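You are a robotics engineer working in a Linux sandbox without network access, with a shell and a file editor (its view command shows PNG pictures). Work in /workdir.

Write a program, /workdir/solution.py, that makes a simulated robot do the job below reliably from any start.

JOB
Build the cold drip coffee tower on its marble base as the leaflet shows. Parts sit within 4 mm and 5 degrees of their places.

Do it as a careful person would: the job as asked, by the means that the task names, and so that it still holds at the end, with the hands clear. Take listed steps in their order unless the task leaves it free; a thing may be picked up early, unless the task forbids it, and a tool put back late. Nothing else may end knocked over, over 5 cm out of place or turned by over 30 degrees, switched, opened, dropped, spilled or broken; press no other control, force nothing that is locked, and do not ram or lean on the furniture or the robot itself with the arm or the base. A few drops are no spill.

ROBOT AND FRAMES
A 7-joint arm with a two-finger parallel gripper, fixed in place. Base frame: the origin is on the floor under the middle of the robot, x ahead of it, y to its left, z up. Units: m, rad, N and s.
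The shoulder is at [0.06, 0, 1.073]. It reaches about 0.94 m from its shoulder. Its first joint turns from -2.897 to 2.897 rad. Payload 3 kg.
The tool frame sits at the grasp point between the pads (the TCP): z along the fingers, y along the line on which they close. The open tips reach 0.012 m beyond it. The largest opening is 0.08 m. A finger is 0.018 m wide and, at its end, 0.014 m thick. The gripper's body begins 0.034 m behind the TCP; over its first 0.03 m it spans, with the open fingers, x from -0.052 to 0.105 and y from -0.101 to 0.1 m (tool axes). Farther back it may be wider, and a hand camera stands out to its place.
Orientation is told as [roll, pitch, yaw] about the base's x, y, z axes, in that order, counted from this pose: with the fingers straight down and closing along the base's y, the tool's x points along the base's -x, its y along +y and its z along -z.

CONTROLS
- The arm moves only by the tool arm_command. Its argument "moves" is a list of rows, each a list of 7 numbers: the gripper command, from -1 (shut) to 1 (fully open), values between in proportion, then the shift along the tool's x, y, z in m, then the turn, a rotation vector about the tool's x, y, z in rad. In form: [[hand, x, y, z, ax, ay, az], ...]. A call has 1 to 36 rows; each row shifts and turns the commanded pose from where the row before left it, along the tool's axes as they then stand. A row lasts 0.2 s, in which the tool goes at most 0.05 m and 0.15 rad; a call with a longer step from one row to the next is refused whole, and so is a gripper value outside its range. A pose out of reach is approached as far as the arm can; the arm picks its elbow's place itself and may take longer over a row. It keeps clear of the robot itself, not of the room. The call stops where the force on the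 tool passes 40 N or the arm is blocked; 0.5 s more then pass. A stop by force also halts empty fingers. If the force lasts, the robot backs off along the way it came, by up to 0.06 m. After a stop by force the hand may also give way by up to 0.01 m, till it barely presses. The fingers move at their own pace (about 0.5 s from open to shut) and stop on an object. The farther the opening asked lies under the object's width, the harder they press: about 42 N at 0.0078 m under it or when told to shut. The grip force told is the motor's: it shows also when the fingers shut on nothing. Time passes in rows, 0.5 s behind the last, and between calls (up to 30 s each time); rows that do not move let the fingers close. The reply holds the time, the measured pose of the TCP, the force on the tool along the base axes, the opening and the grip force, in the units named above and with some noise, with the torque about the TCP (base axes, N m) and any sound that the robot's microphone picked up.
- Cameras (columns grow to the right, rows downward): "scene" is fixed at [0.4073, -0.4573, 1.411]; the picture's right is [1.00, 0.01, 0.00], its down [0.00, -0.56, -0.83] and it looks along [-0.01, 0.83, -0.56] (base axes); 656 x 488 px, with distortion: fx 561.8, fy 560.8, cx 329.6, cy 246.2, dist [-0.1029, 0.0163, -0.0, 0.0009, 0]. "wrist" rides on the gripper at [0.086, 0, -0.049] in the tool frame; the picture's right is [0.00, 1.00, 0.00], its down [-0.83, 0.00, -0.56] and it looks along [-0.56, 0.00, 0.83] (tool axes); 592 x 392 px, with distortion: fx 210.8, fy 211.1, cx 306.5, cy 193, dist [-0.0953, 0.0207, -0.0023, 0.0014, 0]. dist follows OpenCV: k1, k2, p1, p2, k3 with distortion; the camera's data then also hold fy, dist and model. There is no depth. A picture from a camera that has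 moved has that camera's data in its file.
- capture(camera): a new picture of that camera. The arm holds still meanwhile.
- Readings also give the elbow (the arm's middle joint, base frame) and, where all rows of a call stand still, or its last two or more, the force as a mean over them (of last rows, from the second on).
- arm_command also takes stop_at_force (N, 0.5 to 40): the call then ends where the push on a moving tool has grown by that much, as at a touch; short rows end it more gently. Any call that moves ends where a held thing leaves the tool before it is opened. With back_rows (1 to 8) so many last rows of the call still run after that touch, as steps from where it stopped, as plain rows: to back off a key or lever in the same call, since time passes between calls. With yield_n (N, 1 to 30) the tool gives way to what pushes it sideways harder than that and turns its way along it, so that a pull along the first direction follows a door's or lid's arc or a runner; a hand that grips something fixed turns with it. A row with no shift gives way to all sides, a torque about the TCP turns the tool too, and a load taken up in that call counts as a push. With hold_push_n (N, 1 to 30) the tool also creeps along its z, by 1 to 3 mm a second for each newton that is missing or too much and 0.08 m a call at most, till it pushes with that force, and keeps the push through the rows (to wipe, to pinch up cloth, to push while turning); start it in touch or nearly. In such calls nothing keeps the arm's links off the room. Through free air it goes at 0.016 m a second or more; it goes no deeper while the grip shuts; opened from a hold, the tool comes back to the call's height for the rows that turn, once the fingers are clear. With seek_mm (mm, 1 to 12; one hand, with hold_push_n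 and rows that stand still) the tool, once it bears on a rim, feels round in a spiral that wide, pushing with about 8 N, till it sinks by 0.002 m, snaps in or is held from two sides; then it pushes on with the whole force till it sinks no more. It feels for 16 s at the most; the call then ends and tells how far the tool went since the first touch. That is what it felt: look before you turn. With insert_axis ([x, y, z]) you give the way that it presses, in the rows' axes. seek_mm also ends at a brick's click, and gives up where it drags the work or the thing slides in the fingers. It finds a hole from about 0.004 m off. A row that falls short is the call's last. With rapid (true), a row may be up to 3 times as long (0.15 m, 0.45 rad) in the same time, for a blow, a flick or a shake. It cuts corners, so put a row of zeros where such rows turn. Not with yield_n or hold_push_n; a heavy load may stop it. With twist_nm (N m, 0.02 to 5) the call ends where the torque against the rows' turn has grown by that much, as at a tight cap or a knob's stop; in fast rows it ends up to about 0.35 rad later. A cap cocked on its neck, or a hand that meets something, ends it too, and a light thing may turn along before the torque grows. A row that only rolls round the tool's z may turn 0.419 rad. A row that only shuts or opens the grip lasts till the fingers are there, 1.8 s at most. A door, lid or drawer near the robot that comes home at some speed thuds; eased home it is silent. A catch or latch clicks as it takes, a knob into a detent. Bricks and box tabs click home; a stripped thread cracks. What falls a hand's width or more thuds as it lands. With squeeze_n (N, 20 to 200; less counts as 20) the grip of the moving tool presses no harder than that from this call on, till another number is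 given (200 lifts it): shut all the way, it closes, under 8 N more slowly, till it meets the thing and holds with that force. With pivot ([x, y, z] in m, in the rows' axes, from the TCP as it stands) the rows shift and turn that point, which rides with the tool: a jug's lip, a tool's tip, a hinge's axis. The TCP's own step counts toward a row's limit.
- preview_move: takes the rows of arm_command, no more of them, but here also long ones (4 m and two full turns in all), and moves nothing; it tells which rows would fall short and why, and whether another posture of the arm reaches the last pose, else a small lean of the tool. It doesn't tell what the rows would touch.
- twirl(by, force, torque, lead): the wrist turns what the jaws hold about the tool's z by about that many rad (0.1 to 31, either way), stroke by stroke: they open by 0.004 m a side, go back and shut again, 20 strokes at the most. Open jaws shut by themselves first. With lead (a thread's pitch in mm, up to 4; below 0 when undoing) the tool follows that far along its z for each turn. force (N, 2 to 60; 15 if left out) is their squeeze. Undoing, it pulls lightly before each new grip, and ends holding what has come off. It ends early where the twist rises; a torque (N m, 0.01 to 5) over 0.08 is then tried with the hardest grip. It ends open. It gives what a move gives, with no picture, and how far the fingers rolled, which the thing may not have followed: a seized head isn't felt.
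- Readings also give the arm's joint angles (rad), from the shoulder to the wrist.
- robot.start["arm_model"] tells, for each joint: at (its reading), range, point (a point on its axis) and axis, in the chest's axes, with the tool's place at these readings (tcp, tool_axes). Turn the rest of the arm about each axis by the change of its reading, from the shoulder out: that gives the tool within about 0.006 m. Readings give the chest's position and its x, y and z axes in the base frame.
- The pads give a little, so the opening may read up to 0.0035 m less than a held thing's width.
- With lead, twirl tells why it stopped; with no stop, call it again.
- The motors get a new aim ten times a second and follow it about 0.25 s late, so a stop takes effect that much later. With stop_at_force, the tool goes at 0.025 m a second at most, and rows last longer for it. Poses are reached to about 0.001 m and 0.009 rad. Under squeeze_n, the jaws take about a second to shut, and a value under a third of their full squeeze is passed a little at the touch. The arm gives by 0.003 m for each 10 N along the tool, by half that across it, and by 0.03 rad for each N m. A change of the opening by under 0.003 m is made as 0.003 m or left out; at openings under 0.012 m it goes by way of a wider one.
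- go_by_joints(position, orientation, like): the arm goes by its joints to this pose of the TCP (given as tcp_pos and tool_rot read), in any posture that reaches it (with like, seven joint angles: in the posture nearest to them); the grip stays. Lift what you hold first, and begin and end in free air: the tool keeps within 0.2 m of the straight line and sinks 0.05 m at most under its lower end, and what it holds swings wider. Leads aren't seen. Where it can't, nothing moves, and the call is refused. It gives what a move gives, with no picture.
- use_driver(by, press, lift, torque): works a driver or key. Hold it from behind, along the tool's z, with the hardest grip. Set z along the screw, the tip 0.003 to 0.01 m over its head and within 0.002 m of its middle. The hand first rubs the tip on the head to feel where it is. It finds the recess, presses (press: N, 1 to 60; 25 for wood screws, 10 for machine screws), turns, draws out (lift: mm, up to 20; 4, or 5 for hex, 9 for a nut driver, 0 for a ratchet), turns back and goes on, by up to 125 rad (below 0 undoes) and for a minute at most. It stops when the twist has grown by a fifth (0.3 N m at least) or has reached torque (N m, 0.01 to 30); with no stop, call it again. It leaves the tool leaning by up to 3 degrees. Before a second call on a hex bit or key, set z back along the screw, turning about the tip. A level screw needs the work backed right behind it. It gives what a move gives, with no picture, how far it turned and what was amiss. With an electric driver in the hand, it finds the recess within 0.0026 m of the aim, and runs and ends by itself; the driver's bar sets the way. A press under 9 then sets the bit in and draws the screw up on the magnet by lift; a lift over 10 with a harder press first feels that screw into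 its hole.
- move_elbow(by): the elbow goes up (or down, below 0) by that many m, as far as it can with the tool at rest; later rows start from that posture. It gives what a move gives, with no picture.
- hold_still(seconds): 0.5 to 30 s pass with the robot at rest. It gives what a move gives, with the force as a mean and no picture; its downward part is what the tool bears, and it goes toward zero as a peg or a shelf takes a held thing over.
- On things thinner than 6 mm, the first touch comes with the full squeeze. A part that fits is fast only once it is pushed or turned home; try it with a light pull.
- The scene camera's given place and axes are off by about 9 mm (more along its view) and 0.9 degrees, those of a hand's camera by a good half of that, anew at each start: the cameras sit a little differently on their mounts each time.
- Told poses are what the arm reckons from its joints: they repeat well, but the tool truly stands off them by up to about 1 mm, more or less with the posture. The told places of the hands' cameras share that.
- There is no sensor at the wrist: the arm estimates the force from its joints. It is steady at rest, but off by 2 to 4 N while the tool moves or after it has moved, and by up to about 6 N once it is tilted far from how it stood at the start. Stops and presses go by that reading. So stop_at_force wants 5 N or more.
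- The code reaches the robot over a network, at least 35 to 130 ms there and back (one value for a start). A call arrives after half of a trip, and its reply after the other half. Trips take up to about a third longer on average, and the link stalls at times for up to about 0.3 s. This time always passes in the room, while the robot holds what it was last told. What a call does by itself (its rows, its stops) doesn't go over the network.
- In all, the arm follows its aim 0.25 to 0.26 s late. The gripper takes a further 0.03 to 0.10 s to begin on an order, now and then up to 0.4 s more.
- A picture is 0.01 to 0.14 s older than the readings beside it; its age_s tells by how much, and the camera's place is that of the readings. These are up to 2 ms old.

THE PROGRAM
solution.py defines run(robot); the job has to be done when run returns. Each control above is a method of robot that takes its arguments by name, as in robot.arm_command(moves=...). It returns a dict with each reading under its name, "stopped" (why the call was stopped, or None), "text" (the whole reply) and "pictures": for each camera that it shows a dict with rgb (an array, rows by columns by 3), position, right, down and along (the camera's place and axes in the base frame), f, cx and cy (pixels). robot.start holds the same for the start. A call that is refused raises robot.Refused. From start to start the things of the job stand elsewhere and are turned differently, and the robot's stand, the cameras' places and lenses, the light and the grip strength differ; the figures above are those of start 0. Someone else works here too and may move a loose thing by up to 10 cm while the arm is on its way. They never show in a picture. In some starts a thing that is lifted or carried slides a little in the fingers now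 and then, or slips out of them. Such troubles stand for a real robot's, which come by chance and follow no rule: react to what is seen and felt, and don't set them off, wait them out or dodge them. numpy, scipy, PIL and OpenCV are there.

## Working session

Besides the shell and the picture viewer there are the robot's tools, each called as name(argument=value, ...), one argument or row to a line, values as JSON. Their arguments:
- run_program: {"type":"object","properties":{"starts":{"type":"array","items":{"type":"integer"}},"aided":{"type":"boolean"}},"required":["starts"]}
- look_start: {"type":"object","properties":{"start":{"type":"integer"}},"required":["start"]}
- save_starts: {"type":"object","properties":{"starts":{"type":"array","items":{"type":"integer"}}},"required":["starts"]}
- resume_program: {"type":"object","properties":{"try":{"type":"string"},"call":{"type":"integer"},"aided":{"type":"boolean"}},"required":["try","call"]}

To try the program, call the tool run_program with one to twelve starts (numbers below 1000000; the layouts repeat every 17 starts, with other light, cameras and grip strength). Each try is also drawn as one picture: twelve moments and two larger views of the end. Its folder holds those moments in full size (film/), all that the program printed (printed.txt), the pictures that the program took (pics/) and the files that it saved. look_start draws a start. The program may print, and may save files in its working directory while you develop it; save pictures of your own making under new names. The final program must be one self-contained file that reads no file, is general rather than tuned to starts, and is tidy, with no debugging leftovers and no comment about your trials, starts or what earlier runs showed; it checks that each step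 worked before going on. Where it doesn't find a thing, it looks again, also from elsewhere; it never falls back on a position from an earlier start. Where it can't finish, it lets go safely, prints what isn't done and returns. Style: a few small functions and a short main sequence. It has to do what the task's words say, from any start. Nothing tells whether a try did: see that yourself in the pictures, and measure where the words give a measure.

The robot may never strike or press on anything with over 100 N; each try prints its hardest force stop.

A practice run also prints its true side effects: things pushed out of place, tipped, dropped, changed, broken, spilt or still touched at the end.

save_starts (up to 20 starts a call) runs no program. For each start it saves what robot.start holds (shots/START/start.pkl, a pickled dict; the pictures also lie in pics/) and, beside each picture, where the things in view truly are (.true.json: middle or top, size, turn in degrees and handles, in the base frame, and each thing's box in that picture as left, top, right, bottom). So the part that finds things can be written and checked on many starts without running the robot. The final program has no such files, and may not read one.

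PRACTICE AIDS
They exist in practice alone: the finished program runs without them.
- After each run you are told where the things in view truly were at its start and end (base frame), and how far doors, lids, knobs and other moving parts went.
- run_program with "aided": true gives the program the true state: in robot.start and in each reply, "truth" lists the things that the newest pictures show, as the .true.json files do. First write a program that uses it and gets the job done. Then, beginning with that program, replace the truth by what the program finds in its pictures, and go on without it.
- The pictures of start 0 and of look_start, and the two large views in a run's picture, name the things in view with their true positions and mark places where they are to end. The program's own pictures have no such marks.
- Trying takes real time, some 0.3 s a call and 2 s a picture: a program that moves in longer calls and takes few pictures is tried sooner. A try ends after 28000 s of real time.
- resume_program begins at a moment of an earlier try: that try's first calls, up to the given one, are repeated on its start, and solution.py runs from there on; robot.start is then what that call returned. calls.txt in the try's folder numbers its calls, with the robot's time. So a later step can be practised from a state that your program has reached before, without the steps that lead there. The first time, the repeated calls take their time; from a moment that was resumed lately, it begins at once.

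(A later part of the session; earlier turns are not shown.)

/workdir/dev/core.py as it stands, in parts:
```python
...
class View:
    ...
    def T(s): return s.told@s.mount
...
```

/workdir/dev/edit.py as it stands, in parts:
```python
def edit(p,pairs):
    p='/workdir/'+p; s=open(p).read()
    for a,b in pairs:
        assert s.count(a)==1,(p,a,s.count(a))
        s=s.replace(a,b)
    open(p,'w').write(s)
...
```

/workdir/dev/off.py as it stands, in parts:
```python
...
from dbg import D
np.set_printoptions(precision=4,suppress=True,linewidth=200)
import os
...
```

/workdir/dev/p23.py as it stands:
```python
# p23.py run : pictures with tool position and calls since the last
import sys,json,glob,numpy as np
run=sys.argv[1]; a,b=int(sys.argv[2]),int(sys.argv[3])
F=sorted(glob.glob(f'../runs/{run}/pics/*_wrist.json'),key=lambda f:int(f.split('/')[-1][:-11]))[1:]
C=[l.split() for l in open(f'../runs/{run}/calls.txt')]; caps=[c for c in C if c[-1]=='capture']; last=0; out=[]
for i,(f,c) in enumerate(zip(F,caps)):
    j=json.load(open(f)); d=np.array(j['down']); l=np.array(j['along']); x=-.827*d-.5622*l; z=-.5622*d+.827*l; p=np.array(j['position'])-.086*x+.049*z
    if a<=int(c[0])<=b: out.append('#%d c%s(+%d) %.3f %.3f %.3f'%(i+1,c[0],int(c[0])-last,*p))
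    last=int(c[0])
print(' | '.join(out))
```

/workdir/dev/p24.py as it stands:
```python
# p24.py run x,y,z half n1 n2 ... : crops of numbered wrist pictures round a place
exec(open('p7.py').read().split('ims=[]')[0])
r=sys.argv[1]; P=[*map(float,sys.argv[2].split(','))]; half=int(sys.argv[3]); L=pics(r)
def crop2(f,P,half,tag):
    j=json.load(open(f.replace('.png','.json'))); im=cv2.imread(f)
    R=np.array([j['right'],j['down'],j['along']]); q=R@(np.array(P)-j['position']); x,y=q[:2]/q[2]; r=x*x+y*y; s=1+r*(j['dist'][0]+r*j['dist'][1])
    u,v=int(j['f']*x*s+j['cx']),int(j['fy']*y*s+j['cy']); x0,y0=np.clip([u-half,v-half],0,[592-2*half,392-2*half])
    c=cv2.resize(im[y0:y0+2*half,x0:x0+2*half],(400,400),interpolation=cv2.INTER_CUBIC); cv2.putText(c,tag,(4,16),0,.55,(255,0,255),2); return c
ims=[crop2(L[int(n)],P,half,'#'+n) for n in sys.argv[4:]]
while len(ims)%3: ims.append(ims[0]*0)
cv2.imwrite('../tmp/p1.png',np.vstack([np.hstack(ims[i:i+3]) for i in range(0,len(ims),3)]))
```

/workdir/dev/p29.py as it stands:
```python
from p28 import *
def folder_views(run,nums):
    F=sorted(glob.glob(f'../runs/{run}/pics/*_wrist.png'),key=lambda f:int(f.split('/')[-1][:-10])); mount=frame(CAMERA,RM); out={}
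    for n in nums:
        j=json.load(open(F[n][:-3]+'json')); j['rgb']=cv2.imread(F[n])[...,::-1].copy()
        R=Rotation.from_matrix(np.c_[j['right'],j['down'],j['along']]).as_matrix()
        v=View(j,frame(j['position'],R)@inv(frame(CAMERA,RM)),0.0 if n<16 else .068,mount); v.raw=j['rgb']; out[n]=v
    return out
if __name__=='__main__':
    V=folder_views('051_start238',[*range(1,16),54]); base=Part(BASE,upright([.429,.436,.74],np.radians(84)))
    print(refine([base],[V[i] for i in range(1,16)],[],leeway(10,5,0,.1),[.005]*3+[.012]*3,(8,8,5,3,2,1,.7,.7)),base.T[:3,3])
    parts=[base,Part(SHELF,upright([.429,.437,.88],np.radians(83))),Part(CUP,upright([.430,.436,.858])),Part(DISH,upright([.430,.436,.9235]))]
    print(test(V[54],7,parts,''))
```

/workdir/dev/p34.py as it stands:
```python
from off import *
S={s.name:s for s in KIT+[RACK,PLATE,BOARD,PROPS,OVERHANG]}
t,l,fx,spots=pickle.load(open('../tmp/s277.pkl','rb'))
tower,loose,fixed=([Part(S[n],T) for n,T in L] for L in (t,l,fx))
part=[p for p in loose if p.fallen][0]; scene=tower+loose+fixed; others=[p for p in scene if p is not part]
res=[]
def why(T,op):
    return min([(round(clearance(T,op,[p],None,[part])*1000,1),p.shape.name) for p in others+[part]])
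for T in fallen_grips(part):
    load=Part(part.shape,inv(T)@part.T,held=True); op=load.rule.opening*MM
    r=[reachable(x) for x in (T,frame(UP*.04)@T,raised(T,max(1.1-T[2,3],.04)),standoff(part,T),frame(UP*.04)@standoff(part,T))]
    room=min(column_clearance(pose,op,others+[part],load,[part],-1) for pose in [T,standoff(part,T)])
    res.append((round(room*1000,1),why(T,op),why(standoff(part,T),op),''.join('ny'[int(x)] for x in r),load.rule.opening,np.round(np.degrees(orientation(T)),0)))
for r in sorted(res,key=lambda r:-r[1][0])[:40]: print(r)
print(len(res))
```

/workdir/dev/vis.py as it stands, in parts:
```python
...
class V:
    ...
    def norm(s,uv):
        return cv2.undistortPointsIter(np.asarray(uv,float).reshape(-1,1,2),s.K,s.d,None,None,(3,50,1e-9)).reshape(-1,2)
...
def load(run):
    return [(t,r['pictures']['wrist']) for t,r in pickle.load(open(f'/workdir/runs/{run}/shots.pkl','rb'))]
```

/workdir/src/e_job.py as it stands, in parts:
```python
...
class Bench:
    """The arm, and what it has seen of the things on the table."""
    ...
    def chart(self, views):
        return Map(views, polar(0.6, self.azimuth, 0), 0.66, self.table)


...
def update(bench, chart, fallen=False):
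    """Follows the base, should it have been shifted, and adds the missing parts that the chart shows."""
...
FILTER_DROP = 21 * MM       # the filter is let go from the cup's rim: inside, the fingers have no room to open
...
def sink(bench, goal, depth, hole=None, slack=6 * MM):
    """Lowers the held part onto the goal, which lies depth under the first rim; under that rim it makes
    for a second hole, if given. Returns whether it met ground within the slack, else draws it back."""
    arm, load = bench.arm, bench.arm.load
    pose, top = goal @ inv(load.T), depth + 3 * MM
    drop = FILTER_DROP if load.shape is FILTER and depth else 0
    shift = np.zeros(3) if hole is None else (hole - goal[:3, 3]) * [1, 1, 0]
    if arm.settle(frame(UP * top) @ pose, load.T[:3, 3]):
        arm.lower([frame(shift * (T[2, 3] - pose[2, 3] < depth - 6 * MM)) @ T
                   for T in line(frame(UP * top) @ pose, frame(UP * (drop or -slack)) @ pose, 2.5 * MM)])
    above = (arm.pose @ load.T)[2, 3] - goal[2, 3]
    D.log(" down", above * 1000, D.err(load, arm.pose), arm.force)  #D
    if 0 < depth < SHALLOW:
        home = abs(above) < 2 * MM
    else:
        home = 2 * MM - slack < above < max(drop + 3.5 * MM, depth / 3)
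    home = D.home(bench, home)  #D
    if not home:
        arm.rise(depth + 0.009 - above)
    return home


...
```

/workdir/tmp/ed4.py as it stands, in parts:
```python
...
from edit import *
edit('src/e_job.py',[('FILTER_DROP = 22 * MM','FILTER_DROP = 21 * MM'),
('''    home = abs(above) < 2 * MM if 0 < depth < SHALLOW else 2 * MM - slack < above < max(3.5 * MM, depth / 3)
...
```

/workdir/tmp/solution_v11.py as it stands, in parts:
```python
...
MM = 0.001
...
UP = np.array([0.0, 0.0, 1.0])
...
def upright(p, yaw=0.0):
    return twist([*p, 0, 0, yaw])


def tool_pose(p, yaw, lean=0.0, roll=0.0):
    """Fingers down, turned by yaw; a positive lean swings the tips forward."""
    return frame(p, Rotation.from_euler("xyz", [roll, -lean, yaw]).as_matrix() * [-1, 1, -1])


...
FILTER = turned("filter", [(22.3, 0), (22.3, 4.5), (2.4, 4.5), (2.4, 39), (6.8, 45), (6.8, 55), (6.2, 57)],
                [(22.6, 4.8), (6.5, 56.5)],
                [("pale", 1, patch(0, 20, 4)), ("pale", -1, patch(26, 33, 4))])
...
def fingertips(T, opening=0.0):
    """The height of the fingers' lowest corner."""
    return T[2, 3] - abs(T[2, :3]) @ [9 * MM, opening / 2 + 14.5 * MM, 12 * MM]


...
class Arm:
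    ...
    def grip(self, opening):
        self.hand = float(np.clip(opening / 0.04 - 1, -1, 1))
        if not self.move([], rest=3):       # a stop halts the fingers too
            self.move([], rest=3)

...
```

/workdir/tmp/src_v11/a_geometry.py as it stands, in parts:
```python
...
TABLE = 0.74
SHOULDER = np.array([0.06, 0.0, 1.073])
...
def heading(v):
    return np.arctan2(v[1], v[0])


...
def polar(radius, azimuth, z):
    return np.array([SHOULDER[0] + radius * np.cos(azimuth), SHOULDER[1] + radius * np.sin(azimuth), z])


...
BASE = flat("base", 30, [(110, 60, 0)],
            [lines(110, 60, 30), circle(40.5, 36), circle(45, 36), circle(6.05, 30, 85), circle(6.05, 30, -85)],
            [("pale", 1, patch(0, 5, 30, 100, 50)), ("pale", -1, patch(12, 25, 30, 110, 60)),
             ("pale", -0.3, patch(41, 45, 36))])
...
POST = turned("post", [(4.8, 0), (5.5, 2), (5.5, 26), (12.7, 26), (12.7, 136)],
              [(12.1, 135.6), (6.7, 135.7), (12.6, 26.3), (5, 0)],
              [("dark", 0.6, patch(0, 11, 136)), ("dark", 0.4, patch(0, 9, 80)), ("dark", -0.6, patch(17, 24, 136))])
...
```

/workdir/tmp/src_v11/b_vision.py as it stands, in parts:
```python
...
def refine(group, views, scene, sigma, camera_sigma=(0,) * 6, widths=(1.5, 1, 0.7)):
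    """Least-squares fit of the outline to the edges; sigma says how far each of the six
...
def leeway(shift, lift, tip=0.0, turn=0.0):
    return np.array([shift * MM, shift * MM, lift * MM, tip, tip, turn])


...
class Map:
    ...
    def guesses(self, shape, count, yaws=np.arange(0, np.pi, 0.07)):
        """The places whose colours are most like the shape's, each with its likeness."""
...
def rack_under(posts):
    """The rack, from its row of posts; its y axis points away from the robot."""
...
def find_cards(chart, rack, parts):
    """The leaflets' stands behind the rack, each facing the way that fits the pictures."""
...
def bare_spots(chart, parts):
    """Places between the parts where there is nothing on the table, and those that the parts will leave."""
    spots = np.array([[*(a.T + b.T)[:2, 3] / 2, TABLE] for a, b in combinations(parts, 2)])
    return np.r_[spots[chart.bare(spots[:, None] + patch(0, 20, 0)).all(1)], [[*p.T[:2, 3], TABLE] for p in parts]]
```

```bash
cd /workdir/dev; timeout 100 python3 p23.py 056_start276 60 1200; cat ../runs/056_start276/printed.txt | head
```

```text
#15 c64(+5) 0.615 0.286 0.912 | #16 c66(+2) 0.615 0.286 0.850 | #17 c81(+15) 0.439 0.115 0.896 | #18 c83(+2) 0.440 0.115 0.860 | #19 c98(+15) 0.440 0.115 0.894 | #20 c103(+5) 0.661 -0.269 0.969 | #21 c105(+2) 0.661 -0.266 0.907 | #22 c120(+15) 0.466 0.196 0.938 | #23 c122(+2) 0.466 0.197 0.901 | #24 c142(+20) 0.466 0.196 0.924 | #25 c146(+4) 0.662 -0.218 0.970 | #26 c148(+2) 0.662 -0.217 0.908 | #27 c169(+21) 0.661 -0.217 1.019 | #28 c173(+4) 0.662 -0.216 0.999 | #29 c177(+4) 0.662 -0.216 1.018 | #30 c181(+4) 0.662 -0.217 1.019 | #31 c185(+4) 0.665 -0.168 0.970 | #32 c187(+2) 0.664 -0.167 0.908 | #33 c205(+18) 0.415 0.034 0.939 | #34 c207(+2) 0.415 0.034 0.902 | #35 c228(+21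) 0.416 0.033 0.924 | #36 c232(+4) 0.368 -0.160 0.843 | #37 c234(+2) 0.369 -0.159 0.781 | #38 c245(+11) 0.409 0.102 0.937 | #39 c247(+2) 0.408 0.101 0.901 | #40 c257(+10) 0.408 0.100 0.935 | #41 c262(+5) 0.608 0.003 0.903 | #42 c264(+2) 0.608 0.004 0.841 | #43 c278(+14) 0.442 0.116 0.996 | #44 c280(+2) 0.443 0.115 0.959 | #45 c306(+26) 0.442 0.116 0.972 | #46 c310(+4) 0.602 0.179 0.887 | #47 c312(+2) 0.602 0.179 0.826 | #48 c316(+4) 0.602 0.179 0.958 | #49 c320(+4) 0.602 0.179 0.959 | #50 c324(+4) 0.602 0.179 0.959 | #51 c328(+4) 0.602 0.179 0.958 | #52 c333(+5) 0.630 0.223 0.888 | #53 c335(+2) 0.629 0.223 0.826 | #54 c350(+15) 0.443 0.116 1.031 | #55 c352(+2) 0.442 0.115 0.996 | #56 c379(+27) 0.441 0.116 0.981 | #57 c383(+4) 0.443 0.116 0.978 | #58 c387(+4) 0.443 0.116 0.978 | #59 c391(+4) 0.443 0.116 0.978 | #60 c395(+4) 0.443 0.116 0.979 | #61 c400(+5) 0.449 0.365 0.849 | #62 c402(+2) 0.448 0.365 0.786 | #63 c413(+11) 0.447 0.107 0.990 | #64 c415(+2) 0.447 0.107 0.954 | #65 c426(+11) 0.446 0.107 0.983 | #66 c430(+4) 0.666 -0.118 0.969 | #67 c432(+2) 0.666 -0.118 0.906 | #68 c448(+16) 0.472 0.188 1.057 | #69 c450(+2) 0.473 0.187 1.020 | #70 c466(+16) 0.473 0.188 1.020 | #71 c473(+7) 0.473 0.188 1.020 | #72 c480(+7) 0.473 0.188 1.020 | #73 c491(+11) 0.473 0.188 1.020 | #74 c498(+7) 0.473 0.188 1.019 | #75 c507(+9) 0.473 0.188 1.019 | #76 c516(+9) 0.473 0.188 1.019 | #77 c524(+8) 0.473 0.188 1.019 | #78 c531(+7) 0.473 0.188 1.019 | #79 c538(+7) 0.473 0.188 1.019 | #80 c548(+10) 0.473 0.188 1.019 | #81 c561(+13) 0.665 -0.118 0.928 | #82 c563(+2) 0.665 -0.118 0.903 | #83 c590(+27) 0.474 0.189 1.058 | #84 c594(+4) 0.475 0.189 1.059 | #85 c598(+4) 0.475 0.189 1.059 | #86 c602(+4) 0.474 0.188 1.058 | #87 c607(+5) 0.666 -0.117 0.968 | #88 c609(+2) 0.666 -0.118 0.906 | #89 c627(+18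) 0.473 0.189 1.056 | #90 c629(+2) 0.473 0.190 1.020 | #91 c638(+9) 0.472 0.191 1.019 | #92 c650(+12) 0.471 0.191 1.018 | #93 c657(+7) 0.472 0.191 1.018 | #94 c667(+10) 0.471 0.191 1.018 | #95 c674(+7) 0.472 0.191 1.018 | #96 c680(+6) 0.472 0.191 1.018 | #97 c687(+7) 0.471 0.192 1.018 | #98 c694(+7) 0.472 0.191 1.018 | #99 c699(+5) 0.471 0.191 1.018 | #100 c707(+8) 0.471 0.192 1.018 | #101 c713(+6) 0.471 0.191 1.018 | #102 c721(+8) 0.665 -0.118 0.928 | #103 c723(+2) 0.665 -0.118 0.904 | #104 c745(+22) 0.473 0.194 1.058 | #105 c749(+4) 0.473 0.193 1.058 | #106 c753(+4) 0.473 0.194 1.058 | #107 c757(+4) 0.473 0.194 1.058 | #108 c761(+4) 0.665 -0.117 0.972 | #109 c763(+2) 0.666 -0.118 0.910 | #110 c778(+15) 0.471 0.192 1.057 | #111 c780(+2) 0.471 0.194 1.021 | #112 c804(+24) 0.466 0.197 1.049 | #113 c808(+4) 0.466 0.198 1.058 | #114 c812(+4) 0.466 0.198 1.059 | #115 c816(+4) 0.466 0.198 1.059 | #116 c820(+4) 0.466 0.198 1.058 | #117 c826(+6) 0.466 0.198 1.059 | #118 c830(+4) 0.466 0.198 1.059 | #119 c834(+4) 0.466 0.198 1.058 | #120 c838(+4) 0.466 0.198 1.058 | #121 c844(+6) 0.467 0.198 1.058 | #122 c848(+4) 0.467 0.198 1.058 | #123 c852(+4) 0.467 0.198 1.059 | #124 c856(+4) 0.466 0.198 1.058 | #125 c862(+6) 0.467 0.198 1.059 | #126 c866(+4) 0.466 0.198 1.059 | #127 c870(+4) 0.467 0.198 1.059 | #128 c874(+4) 0.466 0.198 1.058 | #129 c880(+6) 0.467 0.198 1.058 | #130 c884(+4) 0.467 0.198 1.058 | #131 c888(+4) 0.466 0.198 1.058 | #132 c892(+4) 0.466 0.198 1.059 | #133 c898(+6) 0.466 0.198 1.058 | #134 c902(+4) 0.466 0.198 1.059 | #135 c906(+4) 0.467 0.198 1.059 | #136 c910(+4) 0.467 0.198 1.058 | #137 c915(+5) 0.366 0.125 1.098
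Not done, because no post was found within reach: post, shelf, finial, finial, bowl, needle, lid
```

```bash
cd /workdir/dev; timeout 100 python3 p24.py 056_start276 0.441,0.116,0.89 130 45 54 55 56 57 58 59 60 63; cp ../tmp/p1.png ../tmp/p2.png; timeout 100 python3 p24.py 056_start276 0.69,-0.27,0.76 130 25 26 27 28 29 30; sed -n 350,400p ../runs/056_start276/calls.txt | tr '\n' ';'
```

```text
350 615.6 s capture;351 618.6 s arm_command;352 618.7 s capture;353 620.3 s arm_command;354 621.1 s arm_command;355 621.9 s arm_command;356 622.7 s arm_command;357 623.5 s arm_command;358 624.4 s arm_command;359 625.2 s arm_command;360 626.0 s arm_command;361 626.8 s arm_command;362 627.6 s arm_command;363 628.4 s arm_command;364 629.2 s arm_command;365 630.0 s arm_command;366 630.9 s arm_command;367 631.7 s arm_command;368 632.5 s arm_command;369 633.3 s arm_command;370 634.1 s arm_command;371 634.9 s arm_command;372 635.7 s arm_command;373 636.5 s arm_command;374 637.4 s arm_command;375 638.8 s arm_command;376 640.0 s arm_command;377 641.5 s arm_command;378 643.3 s arm_command;379 643.4 s capture;380 644.9 s arm_command;381 647.2 s go_by_joints;382 648.6 s arm_command;383 648.7 s capture;384 650.0 s arm_command;385 652.1 s go_by_joints;386 653.3 s arm_command;387 653.4 s capture;388 654.7 s arm_command;389 656.8 s go_by_joints;390 658.0 s arm_command;391 658.1 s capture;392 659.4 s arm_command;393 661.7 s go_by_joints;394 662.9 s arm_command;395 663.0 s capture;396 690.2 s arm_command;397 692.4 s go_by_joints;398 694.5 s go_by_joints;399 700.9 s arm_command;400 701.0 s capture;
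```

View /workdir/tmp/p2.png

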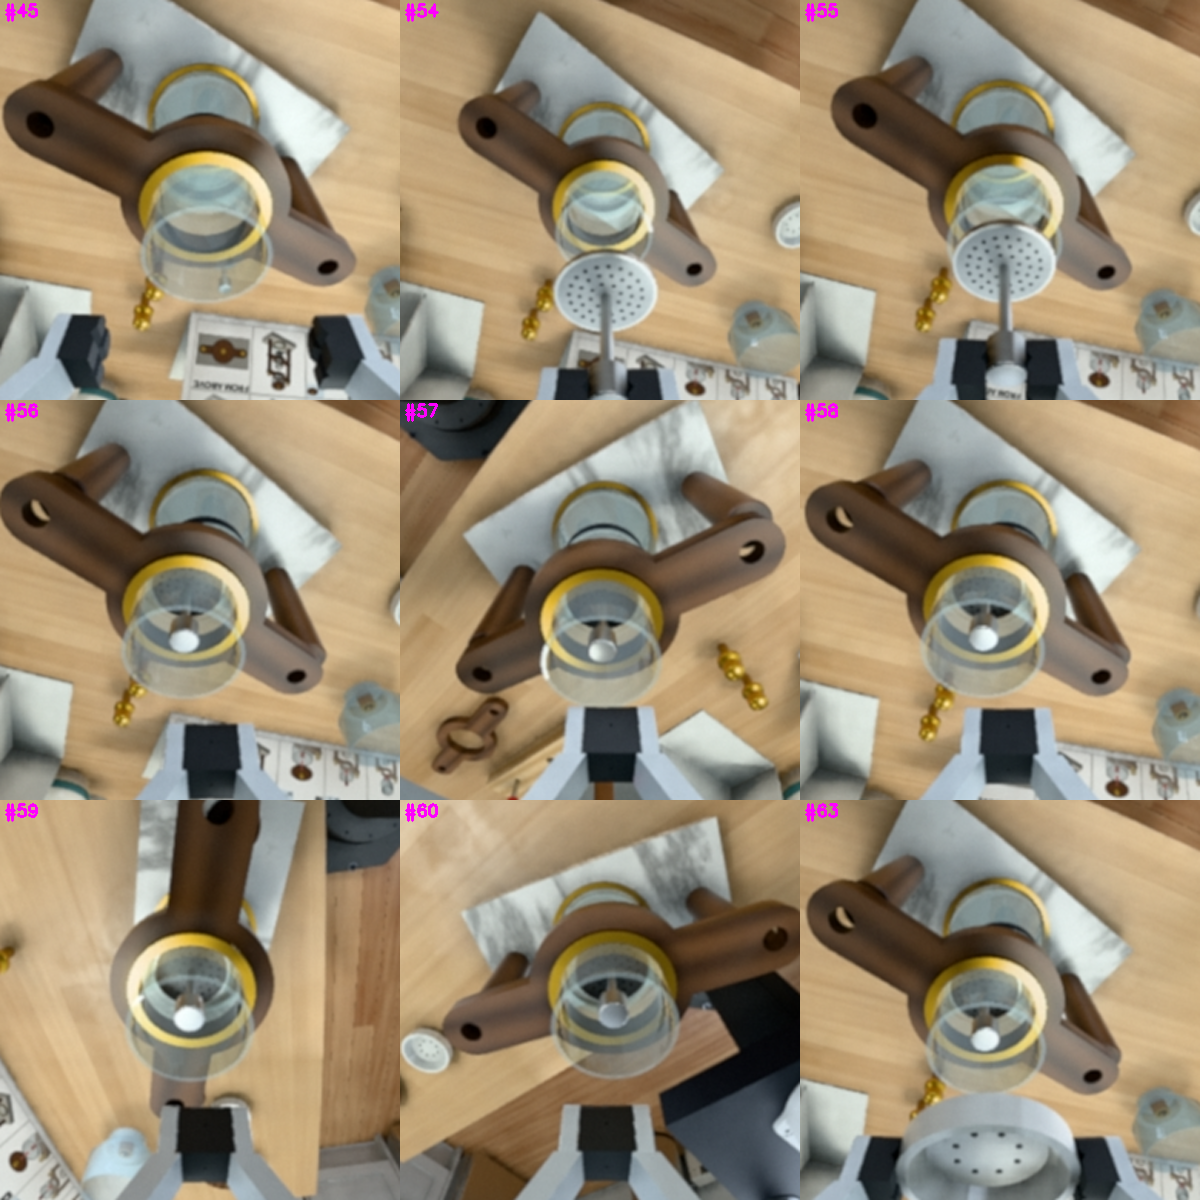

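View /workdir/tmp/p1.png

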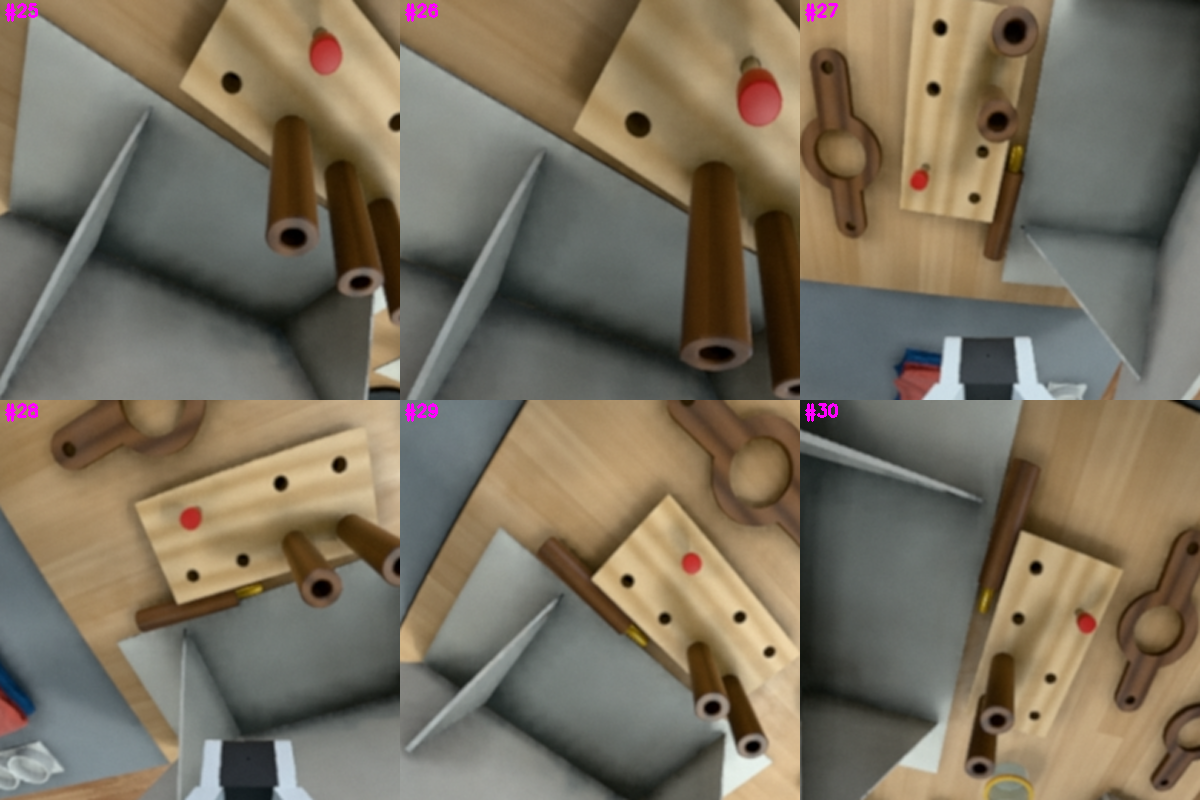

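```bash
cd /workdir; cat > solution.py <<'EOF'
import numpy as np
def show(tag, r):
    print(tag, r.get("tcp_pos"), r.get("tool_rot"), r.get("gripper_width"), r.get("contact_force"), r.get("stopped"))
def shot(robot):
    r = robot.capture(camera="wrist")
    print("   ", [(t["name"].split()[-1], t["centre"], t.get("tilt"), t.get("yaw")) for t in r.get("truth", []) if t["centre"][2] > .85])
def run(robot):
    show("start", robot.start); shot(robot)
    for hand in (16/40-1, -1):
        show("grip", robot.arm_command(moves=[[hand,0,0,0,0,0,0]]*3, squeeze_n=45)); shot(robot)
    show("up", robot.arm_command(moves=[[-1,0,0,-.02,0,0,0]], squeeze_n=45)); shot(robot)
EOF
```

```text
(no output)
```

resume_program(
  try="056_start276",
  call=374,
  aided=true,
)

```text
start 276: the program ran to its end; ended at 642 s after 7 calls; force stops 0; side effects: none; picture: runs/057_start276/film.png
truly, at the start (base frame, m): marble tower base middle [0.441, 0.116, 0.758], turned 72.0 degrees; walnut post middle [0.666, -0.118, 0.81], turned -92.0 degrees; walnut post middle [0.664, -0.168, 0.81], turned -92.0 degrees; walnut post middle [0.662, -0.218, 0.81], turned -92.0 degrees; walnut post middle [0.66, -0.268, 0.81], turned -92.0 degrees; walnut ring shelf middle [0.513, -0.244, 0.746], turned -85.0 degrees; brass finial middle [0.639, 0.108, 0.766], turned -173.0 degrees; walnut ring shelf middle [0.397, -0.137, 0.746], turned -91.0 degrees; brass finial middle [0.699, 0.101, 0.766], turned -49.0 degrees; small glass carafe middle [0.616, 0.286, 0.781], turned -111.0 degrees; glass grounds cup middle [0.609, 0.004, 0.776], turned -26.0 degrees; steel filter disc middle [0.603, 0.179, 0.768], turned -148.0 degrees; white drip dish middle [0.449, 0.366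, 0.749], turned -109.0 degrees; glass water bowl middle [0.598, 0.404, 0.782], turned -85.0 degrees; red valve needle middle [0.607, -0.241, 0.775], turned -92.0 degrees; walnut tower lid middle [0.461, 0.491, 0.756], turned -66.0 degrees
truly, at the end (base frame, m): marble tower base middle [0.441, 0.116, 0.758], turned 72.0 degrees; walnut post middle [0.666, -0.118, 0.81], turned -92.0 degrees; walnut post middle [0.416, 0.034, 0.812], turned -166.0 degrees; walnut post middle [0.696, -0.279, 0.753], turned -3.0 degrees; walnut post middle [0.467, 0.196, 0.812], turned -60.0 degrees; walnut ring shelf middle [0.513, -0.244, 0.746], turned -85.0 degrees; brass finial middle [0.639, 0.108, 0.766], turned -173.0 degrees; walnut ring shelf middle [0.515, 0.087, 0.808], turned -97.0 degrees; brass finial middle [0.699, 0.101, 0.766], turned -49.0 degrees; small glass carafe middle [0.441, 0.115, 0.811], turned -125.0 degrees; glass grounds cup middle [0.572, 0.053, 0.776], turned 148.0 degrees; steel filter disc middle [0.607, 0.04, 0.773], turned -116.0 degrees; white drip dish middle [0.449, 0.366, 0.749], turned -109.0 degrees; glass water bowl middle [0.598, 0.404, 0.782], turned -85.0 degrees; red valve needle middle [0.607, -0.241, 0.775], turned -92.0 degrees; walnut tower lid middle [0.461, 0.491, 0.756], turned -66.0 degrees
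start [0.4424, 0.1157, 0.9411] [0.012, -0.003, 0.342] 0.0125 [-0.1, -0.7, 0.1] None
    [('shelf', [0.443, 0.116, 0.886], 0, -107.0), ('cup', [0.443, 0.116, 0.894], 0, -11.0), ('disc', [0.444, 0.116, 0.91], 1, -147.0)]
grip [0.4425, 0.116, 0.9427] [0.014, -0.004, 0.342] 0.016 [0.2, 0.9, 3.1] None
    [('shelf', [0.448, 0.108, 0.886], 1, -108.0), ('cup', [0.449, 0.107, 0.894], 1, -11.0), ('disc', [0.449, 0.108, 0.891], 1, -151.0)]
grip [0.4426, 0.1162, 0.9426] [0.014, -0.004, 0.342] 0.0 [0.1, 1.4, 2.9] None
    [('shelf', [0.452, 0.098, 0.886], 1, -108.0), ('cup', [0.453, 0.097, 0.894], 1, -11.0), ('disc', [0.453, 0.097, 0.891], 1, -153.0)]
up [0.4424, 0.116, 0.9614] [0.014, -0.004, 0.342] 0.0 [1.2, 0.5, -0.4] None
    []
```

```bash
cd /workdir; cp solution.py tmp/probe.py; cp tmp/solution_v11.py solution.py
```

```text
(no output)
```

```bash
cd /workdir; ls tmp | grep -i "src_v\|solution_v"; diff <(grep -v '#D' tmp/src_v10/e_job.py) <(grep -v '#D' tmp/src_v11/e_job.py); diff tmp/src_v10/a_geometry.py tmp/src_v11/a_geometry.py; ls runs/057_start276 runs/057_start276/pics
```

```text
solution_v10.py
solution_v11.py
solution_v7.py
solution_v8.py
solution_v9.py
src_v1
src_v10
src_v11
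src_v2
src_v3
src_v4
src_v5
src_v6
src_v7
src_v8
src_v9
125c125,127
< FILTER_DROP = 11 * MM       # the fingers have no room to take the filter any deeper into the cup
---
> FILTER_DROP = 21 * MM       # the filter is let go from the cup's rim: inside, the fingers have no room to open
> SHALLOW = 10 * MM           # in a seat under this depth, a part can catch on the rim with one side
> LEAN = 0.045                # it then leans by more than this
194c196,199
<     home = 2 * MM - slack < above < max(3.5 * MM, depth / 3)
---
>     if 0 < depth < SHALLOW:
>         home = abs(above) < 2 * MM
>     else:
>         home = 2 * MM - slack < above < max(drop + 3.5 * MM, depth / 3)
206c211
<     if part.shape is FILTER and arm.pose[2, 3] > TABLE + 0.1:
---
>     if part.shape is FILTER and arm.pose[2, 3] > TABLE + 0.1:       # open, they could catch in the cup's mouth
261a267,283
> def seated(bench, step, views):
>     """The step's part in its place, or as it leans there if it has caught on the rim."""
>     part, leaning = (Part(step.shape, seat(step, bench.tower)) for _ in range(2))
>     seen = 0 < step.depth * MM < SHALLOW and measure([leaning], views, bench.parts, leeway(1, 1.5, 0.05)) > 0.3
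>     return leaning if seen and tilt(leaning.T) > LEAN else part
> 
> 
> def look_in_seat(bench, step, views):
>     """The step's part as measured in several views, and its support. The top shelf
>     can slide until it is pinned, so it is first measured apart from what bears it."""
>     top = max((i for i, part in enumerate(bench.tower) if part.shape is SHELF), default=0)
>     for group in filter(None, (bench.tower[:top], bench.tower[top:])):
>         measure(group, views, bench.tower, leeway(2, 0, 0, 0.01))
>     part = seated(bench, step, views)
>     return part, evidence([part], views, bench.tower)
> 
> 
265c287,288
<     if apart(part.T, goal) > 3 * MM or step.shape is SHELF and angle_between(part.T, goal) > 0.025:
---
>     turned_aside = angle_between(part.T, goal) > 0.025 if step.shape is SHELF else tilt(part.T) > LEAN
>     if turned_aside or apart(part.T, goal) > 3.5 * MM:
273,275c296,299
<     view, part = bench.view_from(raised(bench.arm.pose, 0.02)), Part(step.shape, seat(step, bench.tower))
<     measure(bench.tower, [view], bench.parts + [part], leeway(1, 0.7, 0, 0.006))
<     part.T, bench.unsure = seat(step, bench.tower), [part]
---
>     view = bench.view_from(raised(bench.arm.pose, 0.02))
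>     bench.unsure = [Part(step.shape, seat(step, bench.tower))]
>     measure(bench.tower, [view], bench.parts + bench.unsure, leeway(1, 0.7, 0, 0.006))
>     part = seated(bench, step, [view])
277c301,303
<     if not (support > 0.2 or evidence([part], [view] + bench.look_around(part.middle), bench.tower) > 0.2):
---
>     if not support > 0.2:
>         part, support = look_in_seat(bench, step, [view] + bench.look_around(part.middle))
>     if not support > 0.2:
357c383
<         support = evidence([part], views, bench.tower)
---
>         part, support = look_in_seat(bench, step, views)
380c406
<             if setbacks[len(bench.tower)] > 4:
---
>             if setbacks[len(bench.tower)] > 6:
runs/057_start276:
calls.txt
film
film.png
pics
printed.txt
solution.py

runs/057_start276/pics:
418_wrist.json
418_wrist.png
420_wrist.json
420_wrist.png
422_wrist.json
422_wrist.png
424_wrist.json
424_wrist.png
```

View /workdir/runs/057_start276/film.png

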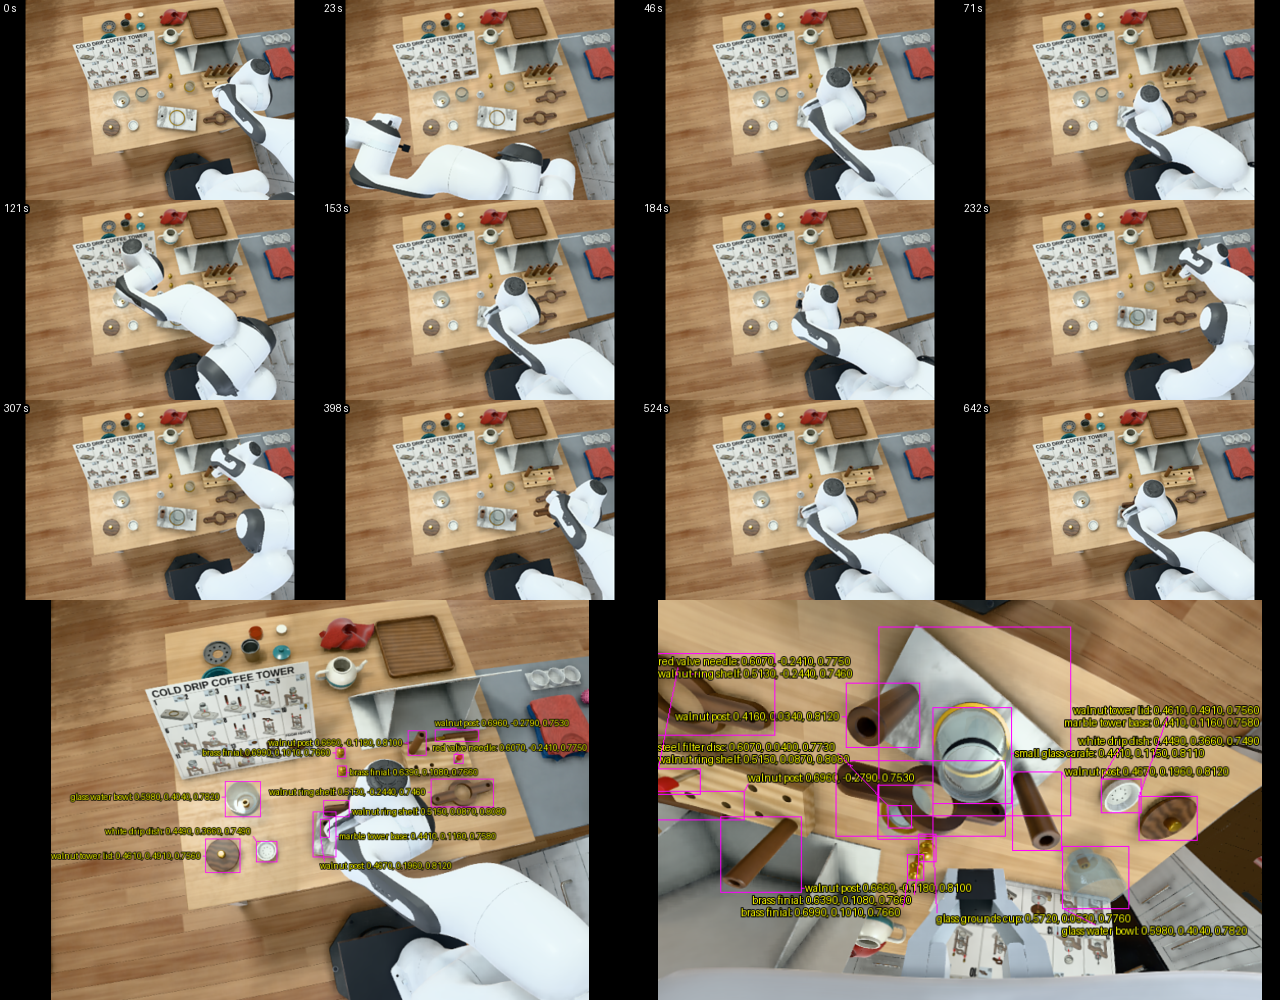

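```bash
cd /workdir; cat > solution.py <<'EOF'
import numpy as np
def show(tag, r):
    print(tag, r.get("clock"), r.get("tcp_pos"), r.get("gripper_width"), r.get("contact_force"), r.get("stopped"), r.get("heard") or "")
def shot(robot):
    r = robot.capture(camera="wrist")
    print("   ", [(t["name"].split()[-1], t["centre"], t.get("tilt"), t.get("yaw")) for t in r.get("truth", []) if t["centre"][2] > .85])
def run(robot):
    show("start", robot.start); print(robot.start["text"][:600])
    show("up", robot.arm_command(moves=[[-1,0,0,-.004,0,0,0]], squeeze_n=45)); shot(robot)
    for k in range(5):
        show("grip", robot.arm_command(moves=[[16/40-1,0,0,0,0,0,0]], squeeze_n=45)); shot(robot)
EOF
```

```text
(no output)
```

resume_program(
  try="056_start276",
  call=374,
  aided=true,
)

```text
start 276: the program ran to its end; ended at 643 s after 12 calls; force stops 0; side effects: none; picture: runs/058_start276/film.png
truly, at the start (base frame, m): marble tower base middle [0.441, 0.116, 0.758], turned 72.0 degrees; walnut post middle [0.666, -0.118, 0.81], turned -92.0 degrees; walnut post middle [0.664, -0.168, 0.81], turned -92.0 degrees; walnut post middle [0.662, -0.218, 0.81], turned -92.0 degrees; walnut post middle [0.66, -0.268, 0.81], turned -92.0 degrees; walnut ring shelf middle [0.513, -0.244, 0.746], turned -85.0 degrees; brass finial middle [0.639, 0.108, 0.766], turned -173.0 degrees; walnut ring shelf middle [0.397, -0.137, 0.746], turned -91.0 degrees; brass finial middle [0.699, 0.101, 0.766], turned -49.0 degrees; small glass carafe middle [0.616, 0.286, 0.781], turned -111.0 degrees; glass grounds cup middle [0.609, 0.004, 0.776], turned -26.0 degrees; steel filter disc middle [0.603, 0.179, 0.768], turned -148.0 degrees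; white drip dish middle [0.449, 0.366, 0.749], turned -109.0 degrees; glass water bowl middle [0.598, 0.404, 0.782], turned -85.0 degrees; red valve needle middle [0.607, -0.241, 0.775], turned -92.0 degrees; walnut tower lid middle [0.461, 0.491, 0.756], turned -66.0 degrees
truly, at the end (base frame, m): marble tower base middle [0.441, 0.116, 0.758], turned 72.0 degrees; walnut post middle [0.666, -0.118, 0.81], turned -92.0 degrees; walnut post middle [0.416, 0.035, 0.812], turned -166.0 degrees; walnut post middle [0.696, -0.279, 0.753], turned -3.0 degrees; walnut post middle [0.467, 0.197, 0.812], turned -60.0 degrees; walnut ring shelf middle [0.513, -0.244, 0.746], turned -85.0 degrees; brass finial middle [0.639, 0.108, 0.766], turned -173.0 degrees; walnut ring shelf middle [0.443, 0.116, 0.886], turned -107.0 degrees; brass finial middle [0.699, 0.101, 0.766], turned -49.0 degrees; small glass carafe middle [0.441, 0.115, 0.811], turned -125.0 degrees; glass grounds cup middle [0.443, 0.116, 0.894], turned -11.0 degrees; steel filter disc middle [0.443, 0.115, 0.89], turned -147.0 degrees; white drip dish middle [0.449, 0.366, 0.749], turned -109.0 degrees; glass water bowl middle [0.598, 0.404, 0.782], turned -85.0 degrees; red valve needle middle [0.607, -0.241, 0.775], turned -92.0 degrees; walnut tower lid middle [0.461, 0.491, 0.756], turned -66.0 degrees
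start 637.4 [0.4424, 0.1157, 0.9411] 0.0125 [-0.1, -0.7, 0.1] None 
clock: 637.4
tcp_pos: [0.4424, 0.1157, 0.9411]
tool_rot: [0.012, -0.003, 0.342]
contact_force: [-0.1, -0.7, 0.1]
ft_torque: [0.02, 0.05, 0.02]
gripper_width: 0.0125
grip_force: 38.1
joint angles: [0.314, -0.227, -0.024, 2.705, 0.01, 0.661, -0.059]
elbow: [0.0691, 0.0011, 1.3989]
joints allow a turn about the tool's z of: [2.269, -4.363]
chest position: [0.0, -0.0001, 1.073]
chest axes: [[1.0, 0.0, 0.0], [0.0, 1.0, 0.0], [0.0, 0.0, 1.0]]
up 638.2 [0.4423, 0.1155, 0.9452] 0.0125 [0.1, 1.2, -0.9] None 
    [('shelf', [0.443, 0.116, 0.886], 0, -107.0), ('cup', [0.443, 0.116, 0.894], 0, -11.0), ('disc', [0.444, 0.116, 0.914], 1, -147.0)]
grip 639.6 [0.4423, 0.1155, 0.9451] 0.0156 [0.0, 1.1, -0.6] None 
    [('shelf', [0.443, 0.116, 0.886], 0, -107.0), ('cup', [0.443, 0.116, 0.894], 0, -11.0), ('disc', [0.443, 0.115, 0.89], 0, -147.0)]
grip 640.5 [0.4423, 0.1155, 0.9451] 0.0156 [-0.1, 1.2, -0.7] None 
    [('shelf', [0.443, 0.116, 0.886], 0, -107.0), ('cup', [0.443, 0.116, 0.894], 0, -11.0), ('disc', [0.443, 0.115, 0.89], 0, -147.0)]
grip 641.5 [0.4423, 0.1155, 0.9451] 0.0156 [0.0, 1.1, -0.6] None 
    [('shelf', [0.443, 0.116, 0.886], 0, -107.0), ('cup', [0.443, 0.116, 0.894], 0, -11.0), ('disc', [0.443, 0.115, 0.89], 0, -147.0)]
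grip 642.4 [0.4423, 0.1155, 0.9451] 0.0156 [0.0, 1.2, -0.6] None 
    [('shelf', [0.443, 0.116, 0.886], 0, -107.0), ('cup', [0.443, 0.116, 0.894], 0, -11.0), ('disc', [0.443, 0.115, 0.89], 0, -147.0)]
grip 643.3 [0.4423, 0.1155, 0.9451] 0.0156 [0.0, 1.2, -0.7] None 
    [('shelf', [0.443, 0.116, 0.886], 0, -107.0), ('cup', [0.443, 0.116, 0.894], 0, -11.0), ('disc', [0.443, 0.115, 0.89], 0, -147.0)]
```

```bash
cd /workdir; cp solution.py tmp/probe.py; cp tmp/solution_v11.py solution.py
```

```text
(no output)
```

```bash
cd /workdir/dev; cat > p35.py <<'EOF'
from p29 import *
def stock(run,extra,gone,shape,nc=15):
    V=folder_views(run,[*range(1,nc+1),*extra])
    C=json.load(open(f'../runs/{run}/pics/000_scene.json'))
    b=Bench.__new__(Bench); b.tower,b.loose,b.fixed,b.unsure,b.spots,b.tried=[],[],[],[],[],[]; b.origins=defaultdict(list)
    w=np.array(C['position'])+np.array(C['along'])*(TABLE+.02-C['position'][2])/C['along'][2]; b.azimuth=heading(w-SHOULDER)
    b.table=np.array([[polar(r,b.azimuth+a,TABLE) for a in np.arange(-.6,.6,.02)] for r in np.arange(.42,.7,.01)])
    class A: load=None
    b.arm=A
    views=[V[i] for i in range(1,nc-5)]
    base=b.chart(views).guesses(BASE,1)[0][1]
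    print(refine([base],[V[i] for i in range(1,nc+1)],[],leeway(10,5,0,.1),[.005]*3+[.012]*3,(8,8,5,3,2,1,.7,.7)),base.T[:3,3])
    b.tower=[base]; chart=b.chart(views); update(b,chart)
    posts=[p for p in b.loose if p.shape is POST]; rack=rack_under(posts); b.fixed=[rack]+find_cards(chart,rack,b.parts); b.spots=bare_spots(chart,b.loose)
    for g in gone:
        b.loose.remove(min([p for p in b.loose if p.shape is shape],key=lambda p:norm(p.T[:2,3]-g)))
    update(b,b.chart([V[i] for i in extra]),True)
    print([(p.shape.name,p.middle,p.fallen,p.T[:3,2]) for p in b.loose if p.shape is shape])
    for p in b.fixed: print(p.shape.name,p.T[:3,3],np.degrees(heading(p.T[:,0])))
    pickle.dump(([(p.shape.name,p.T) for p in b.tower],[(p.shape.name,p.T) for p in b.loose],[(p.shape.name,p.T) for p in b.fixed],b.spots),open(f'../tmp/s{run[-3:]}.pkl','wb'))
if __name__=='__main__':
    stock('056_start276',[27,28,29,30],[(.66,-.268),(.662,-.218)],POST,14)
EOF
OMP_NUM_THREADS=1 timeout 500 python3 p35.py; sed -i "s#open('../tmp/s277.pkl','rb')#open('../tmp/s%s.pkl'%sys.argv[1],'rb')#; s#key=lambda r:-r\[1\]\[0\])\[:40\]#key=lambda r:-r[1][0])[:int(sys.argv[2])]#" p34.py; sed -i 's/np.set_printoptions(precision=4,suppress=True,linewidth=200)/np.set_printoptions(precision=4,suppress=True,linewidth=200,legacy="1.25")/' off.py; OMP_NUM_THREADS=1 timeout 500 python3 p34.py 276 20
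```

```text
0.5589748032842146 [0.4402 0.1158 0.7374]
[('post', array([ 0.6651, -0.1175,  0.8077]), np.False_, array([0., 0., 1.])), ('post', array([ 0.6637, -0.1677,  0.8073]), np.False_, array([0., 0., 1.])), ('post', array([ 0.6943, -0.2781,  0.7509]), np.True_, array([-0.0411, -0.9992,  0.0008]))]
rack [ 0.6355 -0.1918  0.74  ] -92.09088010981165
card's foot [0.8039 0.3758 0.7414] -89.52892121924329
card [0.7126 0.375  0.7463] -89.52892121924329
card's props [0.8579 0.3763 0.7334] -89.52892121924329
card's top edge [0.8549 0.3763 0.7414] -89.52892121924329
card's foot [ 0.7985 -0.1791  0.739 ] 90.05998120724074
card [ 0.8926 -0.1772  0.7452] 90.05998120724074
card's props [ 0.7445 -0.1791  0.731 ] 90.05998120724074
card's top edge [ 0.7475 -0.1791  0.739 ] 90.05998120724074
(-1000.0, (-3.9, "card's top edge"), (-3.6, "card's top edge"), 'nnynn', 37, array([  0.,  46., -92.]))
(-1000.0, (-3.9, "card's top edge"), (-3.9, "card's top edge"), 'yyynn', 37, array([  0.,  40., -92.]))
(-4.0, (-3.9, "card's top edge"), (-4.0, "card's top edge"), 'yyyyy', 37, array([ -0.,  29., -92.]))
(-4.0, (-3.9, "card's top edge"), (-4.0, "card's top edge"), 'yyyyy', 37, array([ -0., -29.,  88.]))
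(-3.9, (-3.9, "card's top edge"), (-3.9, "card's top edge"), 'yyyyy', 37, array([  0.,  23., -92.]))
(-3.9, (-3.9, "card's top edge"), (-3.9, "card's top edge"), 'yyyyy', 37, array([  0., -23.,  88.]))
(-1000.0, (-4.0, "card's top edge"), (-3.3, "card's top edge"), 'nnynn', 37, array([  0.,  52., -92.]))
(-4.0, (-4.0, "card's top edge"), (-4.0, "card's top edge"), 'yyyyy', 37, array([  0.,  34., -92.]))
(-6.6, (-5.3, "card's top edge"), (-3.9, "card's top edge"), 'yyyyy', 37, array([ -0.,  17., -92.]))
(-6.6, (-5.3, "card's top edge"), (-3.9, "card's top edge"), 'yyyyy', 37, array([  0., -17.,  88.]))
(-5.4, (-5.4, 'base'), (-4.0, "card's top edge"), 'yyyyy', 37, array([  0., -34.,  88.]))
(-8.5, (-6.6, "card's top edge"), (-8.2, 'card'), 'yyyyy', 37, array([ -0.,  11., -92.]))
(-8.5, (-6.6, "card's top edge"), (-8.2, 'card'), 'yyyyy', 37, array([  0., -11.,  88.]))
(-9.4, (-7.4, "card's top edge"), (-9.2, 'card'), 'yyyyy', 37, array([  0.,   6., -92.]))
(-9.4, (-7.4, "card's top edge"), (-9.2, 'card'), 'yyyyy', 37, array([-0., -6., 88.]))
(-1000.0, (-7.8, "card's props"), (-3.9, "card's top edge"), 'nyynn', 37, array([  0.,  52., -92.]))
(-1000.0, (-8.0, "card's props"), (-3.9, "card's top edge"), 'yyyny', 37, array([  0.,  46., -92.]))
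(-8.1, (-8.1, "card's props"), (-4.0, "card's top edge"), 'yyyyy', 37, array([  0.,  40., -92.]))
(-10.2, (-8.3, "card's top edge"), (-10.2, 'card'), 'yyyyy', 37, array([  0.,   0., -92.]))
(-10.2, (-8.3, "card's top edge"), (-10.2, 'card'), 'yyyyy', 37, array([ 0.,  0., 88.]))
108
```

```bash
cd /workdir; cmp solution.py tmp/solution_v11.py && echo same; diff -r src tmp/src_v11 && echo src same
```

```text
same
src same
```

```bash
cd /workdir; cat > tmp/e12.py <<'EOF'
import sys; sys.path.insert(0,'dev')
from edit import edit
edit('src/e_job.py',[
("FILTER_DROP = 21 * MM       # the filter is let go from the cup's rim: inside, the fingers have no room to open\n",
 "OVER_RIM = 6 * MM           # the fingers have no room to open inside the cup, so they let the filter go above it\n"),
("    drop = FILTER_DROP if load.shape is FILTER and depth else 0\n",
 "    drop = goal[2, 3] + depth + OVER_RIM - fingertips(pose) if load.shape is FILTER and depth else 0\n"),
("""    if part.shape is FILTER and arm.pose[2, 3] > TABLE + 0.1:       # open, they could catch in the cup's mouth
        arm.grip(0)
""",""),
])
EOF
python3 tmp/e12.py && cat dev/drops.json && python3 dev/build.py final && python3 dev/lint.py; diff tmp/solution_v11.py solution.py; cp -r src tmp/src_v12; cp solution.py tmp/solution_v12.py
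OMP_NUM_THREADS=1 timeout 60 python3 - <<'EOF'
from solution import *
goal=upright([.44,.11,.862])
for lean in (0,.15):
    for slide in (0,.005):
        pose=tool_pose(goal[:3,3]+UP*((49+12*np.cos(lean)+9*abs(np.sin(lean)))*MM+slide),.3,lean)
        print(lean,slide,round((goal[2,3]+.068+OVER_RIM-fingertips(pose))*1000,1))
EOF
```

```text
{}
1444 lines
long pick 25
[]
1152c1152
< FILTER_DROP = 21 * MM       # the filter is let go from the cup's rim: inside, the fingers have no room to open
---
> OVER_RIM = 6 * MM           # the fingers have no room to open inside the cup, so they let the filter go above it
1217c1217
<     drop = FILTER_DROP if load.shape is FILTER and depth else 0
---
>     drop = goal[2, 3] + depth + OVER_RIM - fingertips(pose) if load.shape is FILTER and depth else 0
1238,1239d1237
<     if part.shape is FILTER and arm.pose[2, 3] > TABLE + 0.1:       # open, they could catch in the cup's mouth
<         arm.grip(0)
0 0 25.0
0 0.005 20.0
0.15 0 25.0
0.15 0.005 20.0
```

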